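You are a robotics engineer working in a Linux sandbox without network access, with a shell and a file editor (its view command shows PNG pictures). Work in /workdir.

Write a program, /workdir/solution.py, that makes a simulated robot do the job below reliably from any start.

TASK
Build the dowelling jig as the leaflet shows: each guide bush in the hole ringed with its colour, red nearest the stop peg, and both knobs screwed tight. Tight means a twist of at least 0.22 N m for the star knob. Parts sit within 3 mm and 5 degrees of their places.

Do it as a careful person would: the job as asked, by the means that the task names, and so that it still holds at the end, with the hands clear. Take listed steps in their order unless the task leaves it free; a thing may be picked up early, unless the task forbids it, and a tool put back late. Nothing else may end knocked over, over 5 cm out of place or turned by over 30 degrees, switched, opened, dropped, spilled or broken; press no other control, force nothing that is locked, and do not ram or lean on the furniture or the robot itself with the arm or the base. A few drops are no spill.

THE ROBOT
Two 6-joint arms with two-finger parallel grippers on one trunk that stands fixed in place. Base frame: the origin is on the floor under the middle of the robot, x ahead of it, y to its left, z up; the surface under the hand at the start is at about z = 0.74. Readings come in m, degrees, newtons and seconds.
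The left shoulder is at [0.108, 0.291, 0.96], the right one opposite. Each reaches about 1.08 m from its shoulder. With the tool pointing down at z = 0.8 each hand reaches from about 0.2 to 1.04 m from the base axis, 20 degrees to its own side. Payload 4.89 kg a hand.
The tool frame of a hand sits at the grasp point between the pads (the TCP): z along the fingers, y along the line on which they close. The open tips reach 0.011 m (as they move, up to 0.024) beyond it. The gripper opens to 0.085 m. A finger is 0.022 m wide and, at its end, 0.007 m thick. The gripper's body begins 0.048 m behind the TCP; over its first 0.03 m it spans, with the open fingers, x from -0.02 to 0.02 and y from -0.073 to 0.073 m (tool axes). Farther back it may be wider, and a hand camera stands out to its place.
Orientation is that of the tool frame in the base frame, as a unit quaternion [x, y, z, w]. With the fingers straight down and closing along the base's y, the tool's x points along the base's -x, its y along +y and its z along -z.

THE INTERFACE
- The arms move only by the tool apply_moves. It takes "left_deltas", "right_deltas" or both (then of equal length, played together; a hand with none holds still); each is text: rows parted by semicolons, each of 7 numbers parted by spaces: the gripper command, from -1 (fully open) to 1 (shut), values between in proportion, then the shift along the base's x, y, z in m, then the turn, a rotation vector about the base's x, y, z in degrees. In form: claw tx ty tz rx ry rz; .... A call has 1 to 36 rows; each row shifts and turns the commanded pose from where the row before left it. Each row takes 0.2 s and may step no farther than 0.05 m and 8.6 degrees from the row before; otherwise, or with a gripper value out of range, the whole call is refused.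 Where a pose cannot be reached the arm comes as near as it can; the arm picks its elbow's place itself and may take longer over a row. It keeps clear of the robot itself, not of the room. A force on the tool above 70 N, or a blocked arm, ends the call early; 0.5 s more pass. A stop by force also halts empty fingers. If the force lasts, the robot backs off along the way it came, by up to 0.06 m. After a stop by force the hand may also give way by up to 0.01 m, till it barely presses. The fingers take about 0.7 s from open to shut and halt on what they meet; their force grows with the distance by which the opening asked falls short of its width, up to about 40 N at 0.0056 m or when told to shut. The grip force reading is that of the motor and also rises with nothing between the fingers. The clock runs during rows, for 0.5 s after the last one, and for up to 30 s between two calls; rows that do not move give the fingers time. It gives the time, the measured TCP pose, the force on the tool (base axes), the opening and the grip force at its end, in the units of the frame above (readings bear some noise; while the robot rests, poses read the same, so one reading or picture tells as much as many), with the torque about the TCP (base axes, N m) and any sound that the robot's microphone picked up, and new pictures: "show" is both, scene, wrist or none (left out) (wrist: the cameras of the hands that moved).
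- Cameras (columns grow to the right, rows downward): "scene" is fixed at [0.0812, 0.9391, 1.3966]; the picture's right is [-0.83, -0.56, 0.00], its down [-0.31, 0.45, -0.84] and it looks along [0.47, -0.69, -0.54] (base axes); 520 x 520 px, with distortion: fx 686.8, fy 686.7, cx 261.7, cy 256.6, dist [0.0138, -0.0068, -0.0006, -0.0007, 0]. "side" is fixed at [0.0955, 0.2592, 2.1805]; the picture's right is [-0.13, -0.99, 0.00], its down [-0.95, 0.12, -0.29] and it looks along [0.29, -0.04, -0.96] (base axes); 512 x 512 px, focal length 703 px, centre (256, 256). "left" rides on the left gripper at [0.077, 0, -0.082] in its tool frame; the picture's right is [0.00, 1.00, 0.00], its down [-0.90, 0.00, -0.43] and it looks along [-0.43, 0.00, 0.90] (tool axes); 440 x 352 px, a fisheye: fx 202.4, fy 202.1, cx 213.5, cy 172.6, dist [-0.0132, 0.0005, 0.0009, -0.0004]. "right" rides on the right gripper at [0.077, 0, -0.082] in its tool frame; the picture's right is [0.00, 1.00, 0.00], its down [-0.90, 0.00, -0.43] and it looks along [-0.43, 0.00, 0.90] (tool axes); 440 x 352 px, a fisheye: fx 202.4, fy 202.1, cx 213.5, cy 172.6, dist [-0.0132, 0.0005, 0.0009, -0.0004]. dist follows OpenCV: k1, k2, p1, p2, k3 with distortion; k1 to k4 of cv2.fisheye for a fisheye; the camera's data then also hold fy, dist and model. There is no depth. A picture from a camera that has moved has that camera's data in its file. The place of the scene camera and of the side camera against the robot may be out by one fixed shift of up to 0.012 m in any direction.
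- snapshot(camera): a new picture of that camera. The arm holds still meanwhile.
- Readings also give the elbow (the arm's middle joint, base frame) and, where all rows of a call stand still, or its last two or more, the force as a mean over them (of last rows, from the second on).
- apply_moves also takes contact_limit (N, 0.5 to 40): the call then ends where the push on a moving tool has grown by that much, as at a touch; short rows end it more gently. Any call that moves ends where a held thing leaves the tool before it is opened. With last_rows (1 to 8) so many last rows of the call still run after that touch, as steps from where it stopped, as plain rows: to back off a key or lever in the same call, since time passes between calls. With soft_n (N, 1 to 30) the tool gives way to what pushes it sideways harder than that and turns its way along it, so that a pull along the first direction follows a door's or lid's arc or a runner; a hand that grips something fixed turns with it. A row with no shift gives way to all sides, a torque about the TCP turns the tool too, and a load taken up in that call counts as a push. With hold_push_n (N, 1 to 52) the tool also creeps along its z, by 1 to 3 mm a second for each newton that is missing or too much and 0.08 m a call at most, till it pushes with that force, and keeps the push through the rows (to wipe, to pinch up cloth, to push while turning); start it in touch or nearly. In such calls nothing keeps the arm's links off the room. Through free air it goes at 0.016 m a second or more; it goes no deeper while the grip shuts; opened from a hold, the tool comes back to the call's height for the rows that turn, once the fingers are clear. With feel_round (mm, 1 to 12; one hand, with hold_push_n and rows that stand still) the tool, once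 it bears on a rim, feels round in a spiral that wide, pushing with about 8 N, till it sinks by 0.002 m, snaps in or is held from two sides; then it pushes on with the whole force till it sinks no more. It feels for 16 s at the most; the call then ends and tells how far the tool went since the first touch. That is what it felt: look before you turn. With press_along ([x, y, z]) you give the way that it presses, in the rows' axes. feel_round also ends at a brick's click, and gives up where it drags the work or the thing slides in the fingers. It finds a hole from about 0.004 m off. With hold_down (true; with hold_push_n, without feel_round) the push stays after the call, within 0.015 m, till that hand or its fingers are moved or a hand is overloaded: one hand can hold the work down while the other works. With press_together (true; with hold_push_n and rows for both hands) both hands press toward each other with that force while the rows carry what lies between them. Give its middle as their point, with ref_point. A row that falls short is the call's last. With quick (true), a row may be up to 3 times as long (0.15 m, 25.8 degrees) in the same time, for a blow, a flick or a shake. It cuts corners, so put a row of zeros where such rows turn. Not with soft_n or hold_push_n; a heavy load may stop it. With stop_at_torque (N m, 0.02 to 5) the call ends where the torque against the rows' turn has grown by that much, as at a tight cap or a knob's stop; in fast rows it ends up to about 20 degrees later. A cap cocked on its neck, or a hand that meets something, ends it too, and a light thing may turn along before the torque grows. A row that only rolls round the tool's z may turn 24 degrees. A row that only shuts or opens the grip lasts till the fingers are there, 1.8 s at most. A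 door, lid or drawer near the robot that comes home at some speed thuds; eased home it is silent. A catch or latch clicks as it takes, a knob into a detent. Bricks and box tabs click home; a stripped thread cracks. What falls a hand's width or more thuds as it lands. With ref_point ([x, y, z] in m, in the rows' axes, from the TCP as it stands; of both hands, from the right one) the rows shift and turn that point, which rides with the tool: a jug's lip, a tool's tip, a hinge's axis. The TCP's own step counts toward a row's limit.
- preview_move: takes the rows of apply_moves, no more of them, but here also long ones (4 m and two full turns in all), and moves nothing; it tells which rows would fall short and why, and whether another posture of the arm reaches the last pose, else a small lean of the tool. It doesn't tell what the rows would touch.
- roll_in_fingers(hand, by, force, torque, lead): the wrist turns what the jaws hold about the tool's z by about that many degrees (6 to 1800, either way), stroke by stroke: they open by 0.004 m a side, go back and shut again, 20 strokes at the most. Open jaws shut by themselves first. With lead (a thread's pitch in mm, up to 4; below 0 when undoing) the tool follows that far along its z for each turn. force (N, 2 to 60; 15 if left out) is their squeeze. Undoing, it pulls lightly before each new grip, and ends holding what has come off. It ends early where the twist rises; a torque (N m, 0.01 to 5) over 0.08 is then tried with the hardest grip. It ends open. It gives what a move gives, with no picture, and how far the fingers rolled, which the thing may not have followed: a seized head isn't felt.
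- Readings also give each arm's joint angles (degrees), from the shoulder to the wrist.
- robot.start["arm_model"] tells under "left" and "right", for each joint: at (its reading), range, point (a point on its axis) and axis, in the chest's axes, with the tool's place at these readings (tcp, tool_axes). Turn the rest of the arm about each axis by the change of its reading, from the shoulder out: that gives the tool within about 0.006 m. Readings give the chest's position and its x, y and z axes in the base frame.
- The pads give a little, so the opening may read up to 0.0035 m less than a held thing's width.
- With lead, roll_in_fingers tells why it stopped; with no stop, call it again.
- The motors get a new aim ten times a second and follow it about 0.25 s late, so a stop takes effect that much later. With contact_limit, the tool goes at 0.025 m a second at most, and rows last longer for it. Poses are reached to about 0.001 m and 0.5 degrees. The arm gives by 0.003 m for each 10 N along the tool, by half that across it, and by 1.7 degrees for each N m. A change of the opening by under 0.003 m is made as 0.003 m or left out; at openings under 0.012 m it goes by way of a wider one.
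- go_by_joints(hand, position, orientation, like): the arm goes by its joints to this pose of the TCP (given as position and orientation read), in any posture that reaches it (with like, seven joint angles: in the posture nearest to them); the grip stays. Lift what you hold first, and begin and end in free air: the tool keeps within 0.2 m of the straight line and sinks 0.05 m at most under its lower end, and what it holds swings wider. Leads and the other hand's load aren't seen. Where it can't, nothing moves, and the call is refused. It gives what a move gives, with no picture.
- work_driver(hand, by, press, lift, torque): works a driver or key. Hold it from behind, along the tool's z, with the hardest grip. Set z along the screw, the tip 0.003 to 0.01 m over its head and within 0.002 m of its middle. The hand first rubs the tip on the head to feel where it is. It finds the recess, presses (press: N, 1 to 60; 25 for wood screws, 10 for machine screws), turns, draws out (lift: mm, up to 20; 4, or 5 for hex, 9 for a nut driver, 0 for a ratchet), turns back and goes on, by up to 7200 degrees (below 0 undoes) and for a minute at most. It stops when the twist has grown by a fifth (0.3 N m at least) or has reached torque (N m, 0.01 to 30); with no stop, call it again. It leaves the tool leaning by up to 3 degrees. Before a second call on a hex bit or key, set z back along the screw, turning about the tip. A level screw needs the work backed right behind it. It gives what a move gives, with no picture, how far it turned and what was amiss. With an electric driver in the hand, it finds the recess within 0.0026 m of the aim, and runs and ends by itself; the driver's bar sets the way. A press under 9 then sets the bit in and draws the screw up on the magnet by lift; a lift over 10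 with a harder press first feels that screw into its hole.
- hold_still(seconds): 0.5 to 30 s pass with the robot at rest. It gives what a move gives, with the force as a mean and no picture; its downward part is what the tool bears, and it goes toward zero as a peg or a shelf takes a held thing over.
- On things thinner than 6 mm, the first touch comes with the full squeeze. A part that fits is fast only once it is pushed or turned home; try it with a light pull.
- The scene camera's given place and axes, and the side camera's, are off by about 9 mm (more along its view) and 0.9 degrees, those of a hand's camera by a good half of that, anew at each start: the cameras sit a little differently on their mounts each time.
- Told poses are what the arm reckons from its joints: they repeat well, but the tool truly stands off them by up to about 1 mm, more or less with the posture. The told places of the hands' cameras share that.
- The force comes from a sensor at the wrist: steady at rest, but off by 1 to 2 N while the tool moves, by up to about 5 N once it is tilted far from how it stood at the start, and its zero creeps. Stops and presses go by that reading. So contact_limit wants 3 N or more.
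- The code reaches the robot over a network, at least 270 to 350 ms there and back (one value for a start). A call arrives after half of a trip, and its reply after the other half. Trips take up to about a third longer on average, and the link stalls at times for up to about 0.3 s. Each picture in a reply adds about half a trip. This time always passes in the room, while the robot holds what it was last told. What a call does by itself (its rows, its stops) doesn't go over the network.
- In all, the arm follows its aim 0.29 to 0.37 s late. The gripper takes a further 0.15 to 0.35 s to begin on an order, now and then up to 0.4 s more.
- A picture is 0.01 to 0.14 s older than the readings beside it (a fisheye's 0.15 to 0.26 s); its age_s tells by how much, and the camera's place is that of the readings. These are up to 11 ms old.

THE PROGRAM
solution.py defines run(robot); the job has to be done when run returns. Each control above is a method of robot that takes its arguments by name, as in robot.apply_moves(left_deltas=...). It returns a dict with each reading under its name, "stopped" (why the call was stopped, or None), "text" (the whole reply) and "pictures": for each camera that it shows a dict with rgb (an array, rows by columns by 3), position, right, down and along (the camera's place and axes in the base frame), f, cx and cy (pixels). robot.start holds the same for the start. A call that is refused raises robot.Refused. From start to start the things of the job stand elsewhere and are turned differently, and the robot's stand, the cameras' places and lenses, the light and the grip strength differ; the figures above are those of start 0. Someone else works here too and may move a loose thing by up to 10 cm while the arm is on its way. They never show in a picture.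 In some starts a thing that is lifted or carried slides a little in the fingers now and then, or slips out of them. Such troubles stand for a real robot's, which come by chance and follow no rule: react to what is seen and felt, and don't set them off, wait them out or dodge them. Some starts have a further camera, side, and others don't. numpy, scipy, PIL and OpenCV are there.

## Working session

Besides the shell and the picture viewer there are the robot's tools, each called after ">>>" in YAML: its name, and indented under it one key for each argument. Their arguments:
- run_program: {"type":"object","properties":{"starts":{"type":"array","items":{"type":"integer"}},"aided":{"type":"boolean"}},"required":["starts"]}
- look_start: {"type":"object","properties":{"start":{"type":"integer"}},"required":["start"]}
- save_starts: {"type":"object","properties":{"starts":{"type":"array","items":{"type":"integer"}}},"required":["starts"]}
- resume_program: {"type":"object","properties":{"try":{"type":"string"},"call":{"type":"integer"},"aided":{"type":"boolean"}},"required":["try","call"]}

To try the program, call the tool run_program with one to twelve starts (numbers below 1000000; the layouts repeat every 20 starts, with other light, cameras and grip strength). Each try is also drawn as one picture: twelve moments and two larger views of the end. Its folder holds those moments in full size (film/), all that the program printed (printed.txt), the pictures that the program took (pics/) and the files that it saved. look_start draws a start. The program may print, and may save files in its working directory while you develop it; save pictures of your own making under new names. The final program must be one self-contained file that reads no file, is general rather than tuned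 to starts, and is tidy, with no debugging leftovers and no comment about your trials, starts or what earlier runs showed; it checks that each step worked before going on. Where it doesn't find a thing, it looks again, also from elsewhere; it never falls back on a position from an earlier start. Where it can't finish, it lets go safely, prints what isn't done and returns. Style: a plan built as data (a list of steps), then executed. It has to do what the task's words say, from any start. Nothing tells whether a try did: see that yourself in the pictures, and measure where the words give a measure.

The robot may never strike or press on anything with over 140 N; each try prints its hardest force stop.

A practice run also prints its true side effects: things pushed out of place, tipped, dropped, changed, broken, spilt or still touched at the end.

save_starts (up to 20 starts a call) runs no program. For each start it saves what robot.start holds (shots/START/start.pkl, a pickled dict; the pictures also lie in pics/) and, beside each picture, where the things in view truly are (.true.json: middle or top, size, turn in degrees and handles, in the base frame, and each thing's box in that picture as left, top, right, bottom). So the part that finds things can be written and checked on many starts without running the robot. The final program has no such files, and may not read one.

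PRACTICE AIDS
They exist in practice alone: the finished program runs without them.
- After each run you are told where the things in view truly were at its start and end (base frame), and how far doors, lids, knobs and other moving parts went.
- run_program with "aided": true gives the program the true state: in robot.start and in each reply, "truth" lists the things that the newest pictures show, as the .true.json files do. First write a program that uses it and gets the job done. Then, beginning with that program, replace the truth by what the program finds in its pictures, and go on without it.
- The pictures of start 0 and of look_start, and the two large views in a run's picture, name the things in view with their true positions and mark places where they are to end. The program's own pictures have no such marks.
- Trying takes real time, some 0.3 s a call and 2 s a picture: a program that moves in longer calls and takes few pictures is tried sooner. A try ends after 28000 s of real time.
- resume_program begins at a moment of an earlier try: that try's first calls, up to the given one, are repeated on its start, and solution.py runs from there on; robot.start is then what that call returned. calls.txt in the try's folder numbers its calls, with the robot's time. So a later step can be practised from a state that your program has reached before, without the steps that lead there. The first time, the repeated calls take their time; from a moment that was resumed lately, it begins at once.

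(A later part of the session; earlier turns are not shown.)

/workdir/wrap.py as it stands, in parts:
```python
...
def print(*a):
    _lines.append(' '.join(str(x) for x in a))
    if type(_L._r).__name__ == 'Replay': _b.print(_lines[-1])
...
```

```bash
cd /workdir; cmp solution.py runs/045_start400/solution.py && echo "solution.py is the file that ran"; grep -n "^PEG_X\|PEG_X,\|FENCE_Y\b.*=\|STUD_X\b.*=\|^RINGS" solution.py | head -5
python3 - <<'E'
import numpy as np, solution as S
# base(x,y,yaw), peg, fence(x,y,yaw), red, yellow, blue, bar(x,y,yaw), spacers, washers, knobs
D={400:[(577,123,69),(536,61),(530,141,-111),(542,87),(558,129),(575,171),(558,129,69),(596,227),(520,31),(520,32),(597,228),(596,228),(520,32)],
404:[(535,-135,-169),(609,-136),(545,-184,11),(583,-145),(539,-154),(495,-163),(539,-154,-169),(436,-175),(642,-134),(641,-134),(436,-175),(642,-134),(436,-175)],
406:[(600,-83,83),(575,-152),(550,-77,-97),(575,-125),(581,-80),(586,-36),(580,-80,83),(593,24),(568,-184),(567,-185),(593,23),(592,24),(567,-184)],
408:[(608,106,-14),(542,139),(620,155,-14),(570,136),(613,125),(657,114),(613,125,-14),(511,150),(715,101),(511,151),(715,101),(511,151),(715,100)],
410:[(596,-41,-95),(619,30),(646,-45,-96),(621,3),(617,-42),(612,-87),(617,-42,-95),(607,-147),(626,62),(626,62),(606,-147),(606,-147),(626,62)],
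412:[(559,-39,-51),(525,27),(597,-8,-51),(546,8),(574,-27),(603,-62),(574,-27,-51),(508,55),(641,-108),(508,55),(640,-108),(508,55),(640,-108)],
414:[(494,14,-96),(516,84),(544,9,85),(519,57),(515,12),(510,-32),(514,12,-96),(524,116),(504,-92),(524,117),(504,-92),(504,-93),(524,117)],
416:[(691,25,91),(677,-48),(642,24,-89),(673,-21),(671,24),(670,69),(671,24,92),(669,129),(675,-81),(674,-80),(669,129),(669,130),(674,-80)],
417:[(667,-28,99),(663,-102),(618,-36,99),(655,-75),(648,-31),(640,14),(647,-31,99),(664,-135),(630,72),(664,-135),(631,72),(630,72),(664,-135)],
418:[(488,40,-100),(516,109),(538,32,81),(516,80),(509,36),(501,-8),(508,36,-100),(526,140),(491,-66),(526,141),(491,-67),(526,140),(491,-67)]}
P={s.name:s.seat[:2,3]*1000 for s in S.PLAN}
for k,v in D.items():
    b=v[0]; a=np.radians(b[2]); R=np.array([[np.cos(a),np.sin(a)],[-np.sin(a),np.cos(a)]])
    loc=[R@(np.array(p[:2])-b[:2]) for p in v[1:]]
    names=['stop peg','fence','red bush','yellow bush','blue bush','guide bar']
    e=[np.linalg.norm(l-P[n]) for l,n in zip(loc,names)]+[min(np.linalg.norm(l-P[n]) for n in('first knob','second knob')) for l in loc[6:]]
    print(k,'worst mm %.1f'%max(e),'fence deg',(v[2][2]-b[2]+90)%180-90,'bar deg',(v[6][2]-b[2]+180)%360-180)
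E
for s in 400 404 406 408 410 412 414 416 417 418; do echo -n "$s: "; ls runs/045_start$s | tr '\n' ' '; echo; done | head -2
grep -h "roll_in" runs/045_start*/calls.txt | cut -c1-200 | head -6; cat runs/045_start418/printed.txt
```

```text
solution.py is the file that ran
196:BASE_TOP, STUD_TOP, STUD_X, STUD_Y = 24, 93, 105, 20
197:FENCE_X, FENCE_Y, PEG_X, PEG_Y = 70, 50, -72, 16
199:RINGS = {'red': (-45, 12), 'yellow': (0, 15), 'blue': (45, 18)}
214:             Outline(circle(14, PEG_X, PEG_Y), BASE_TOP, 'line')]
1757:    in_hole(PEG, PEG_X, PEG_Y, BASE_TOP),
400 worst mm 1.3 fence deg 0 bar deg 0
404 worst mm 1.1 fence deg 0 bar deg 0
406 worst mm 1.0 fence deg 0 bar deg 0
408 worst mm 1.0 fence deg 0 bar deg 0
410 worst mm 1.5 fence deg -1 bar deg 0
412 worst mm 1.1 fence deg 0 bar deg 0
414 worst mm 1.4 fence deg 1 bar deg 0
416 worst mm 2.3 fence deg 0 bar deg 1
417 worst mm 1.0 fence deg 0 bar deg 0
418 worst mm 1.8 fence deg 1 bar deg 0
400: calls.txt film film.png pics printed.txt solution.py 
404: calls.txt film film.png pics printed.txt solution.py 
185 716.6 s roll_in_fingers
186 782.2 s roll_in_fingers
187 817.7 s roll_in_fingers
202 926.7 s roll_in_fingers
203 995.2 s roll_in_fingers
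204 1030.5 s roll_in_fingers
Trouble: the fence does not go in.
Trouble: the fence does not go in.
The jig is built.
```

View /workdir/runs/045_start418/film.png

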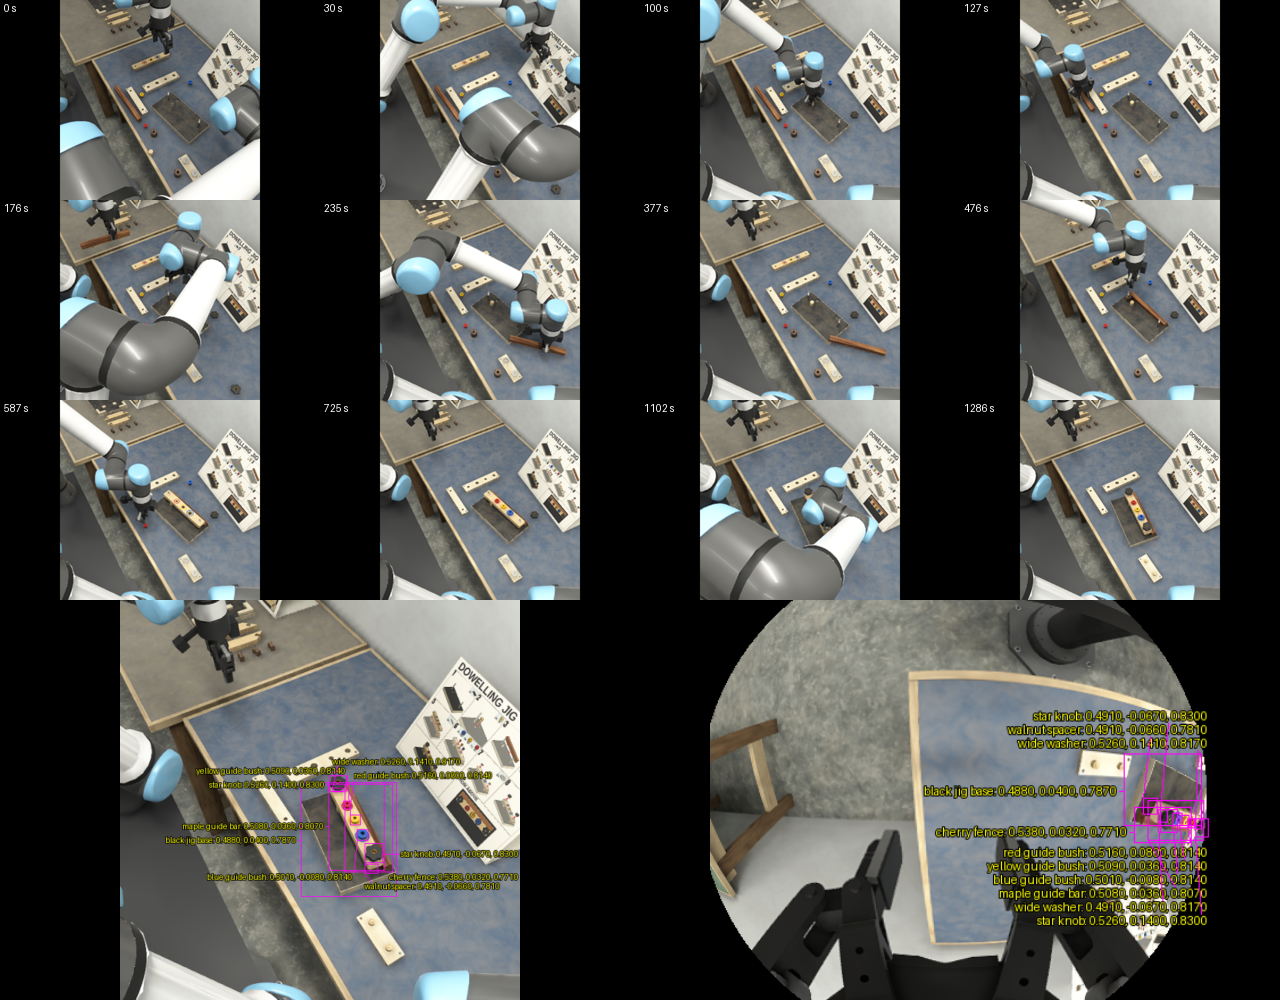

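View /workdir/runs/045_start404/film.png

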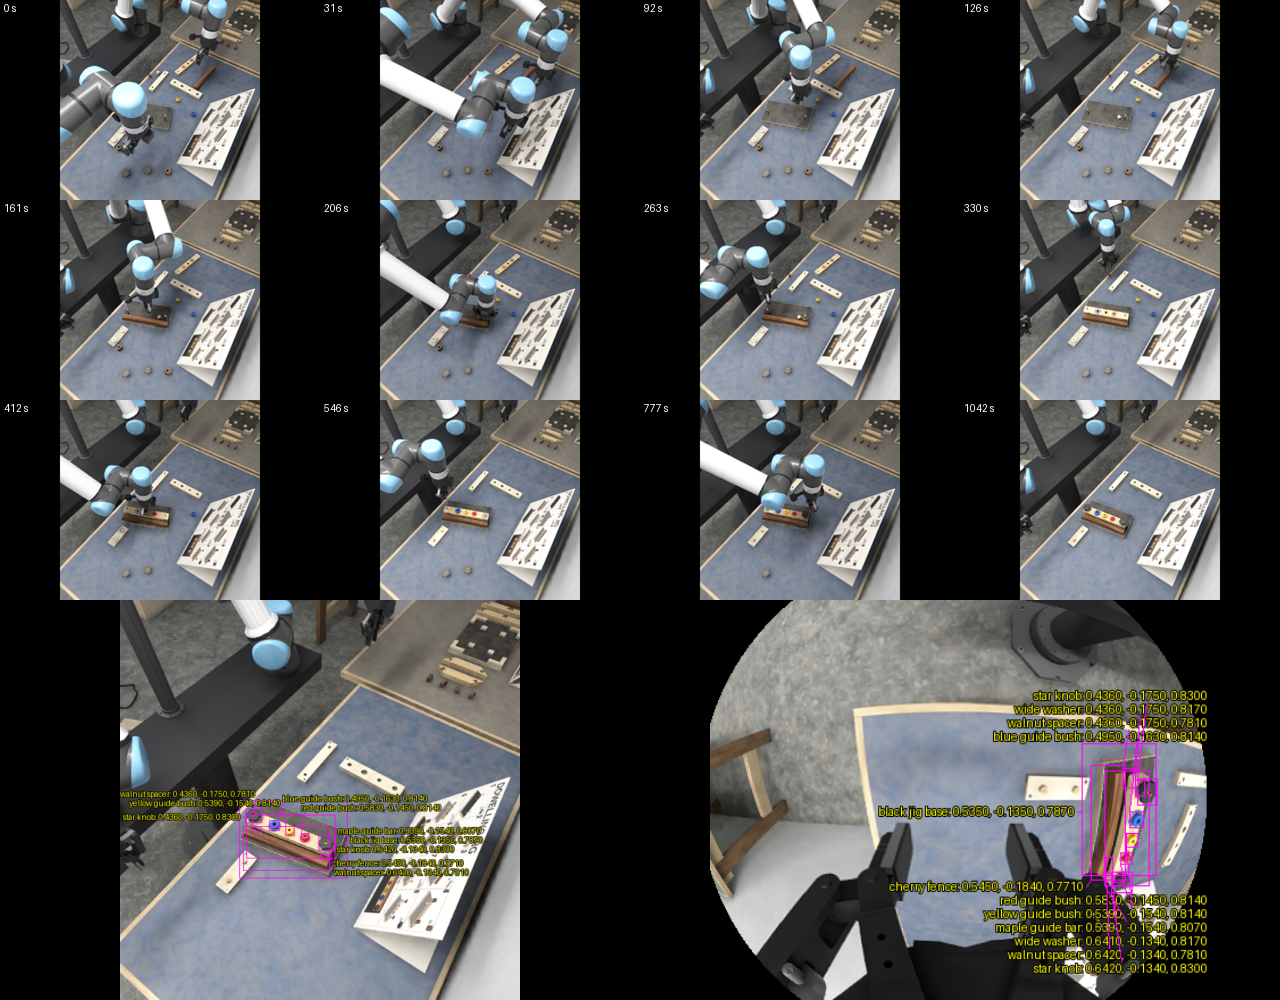

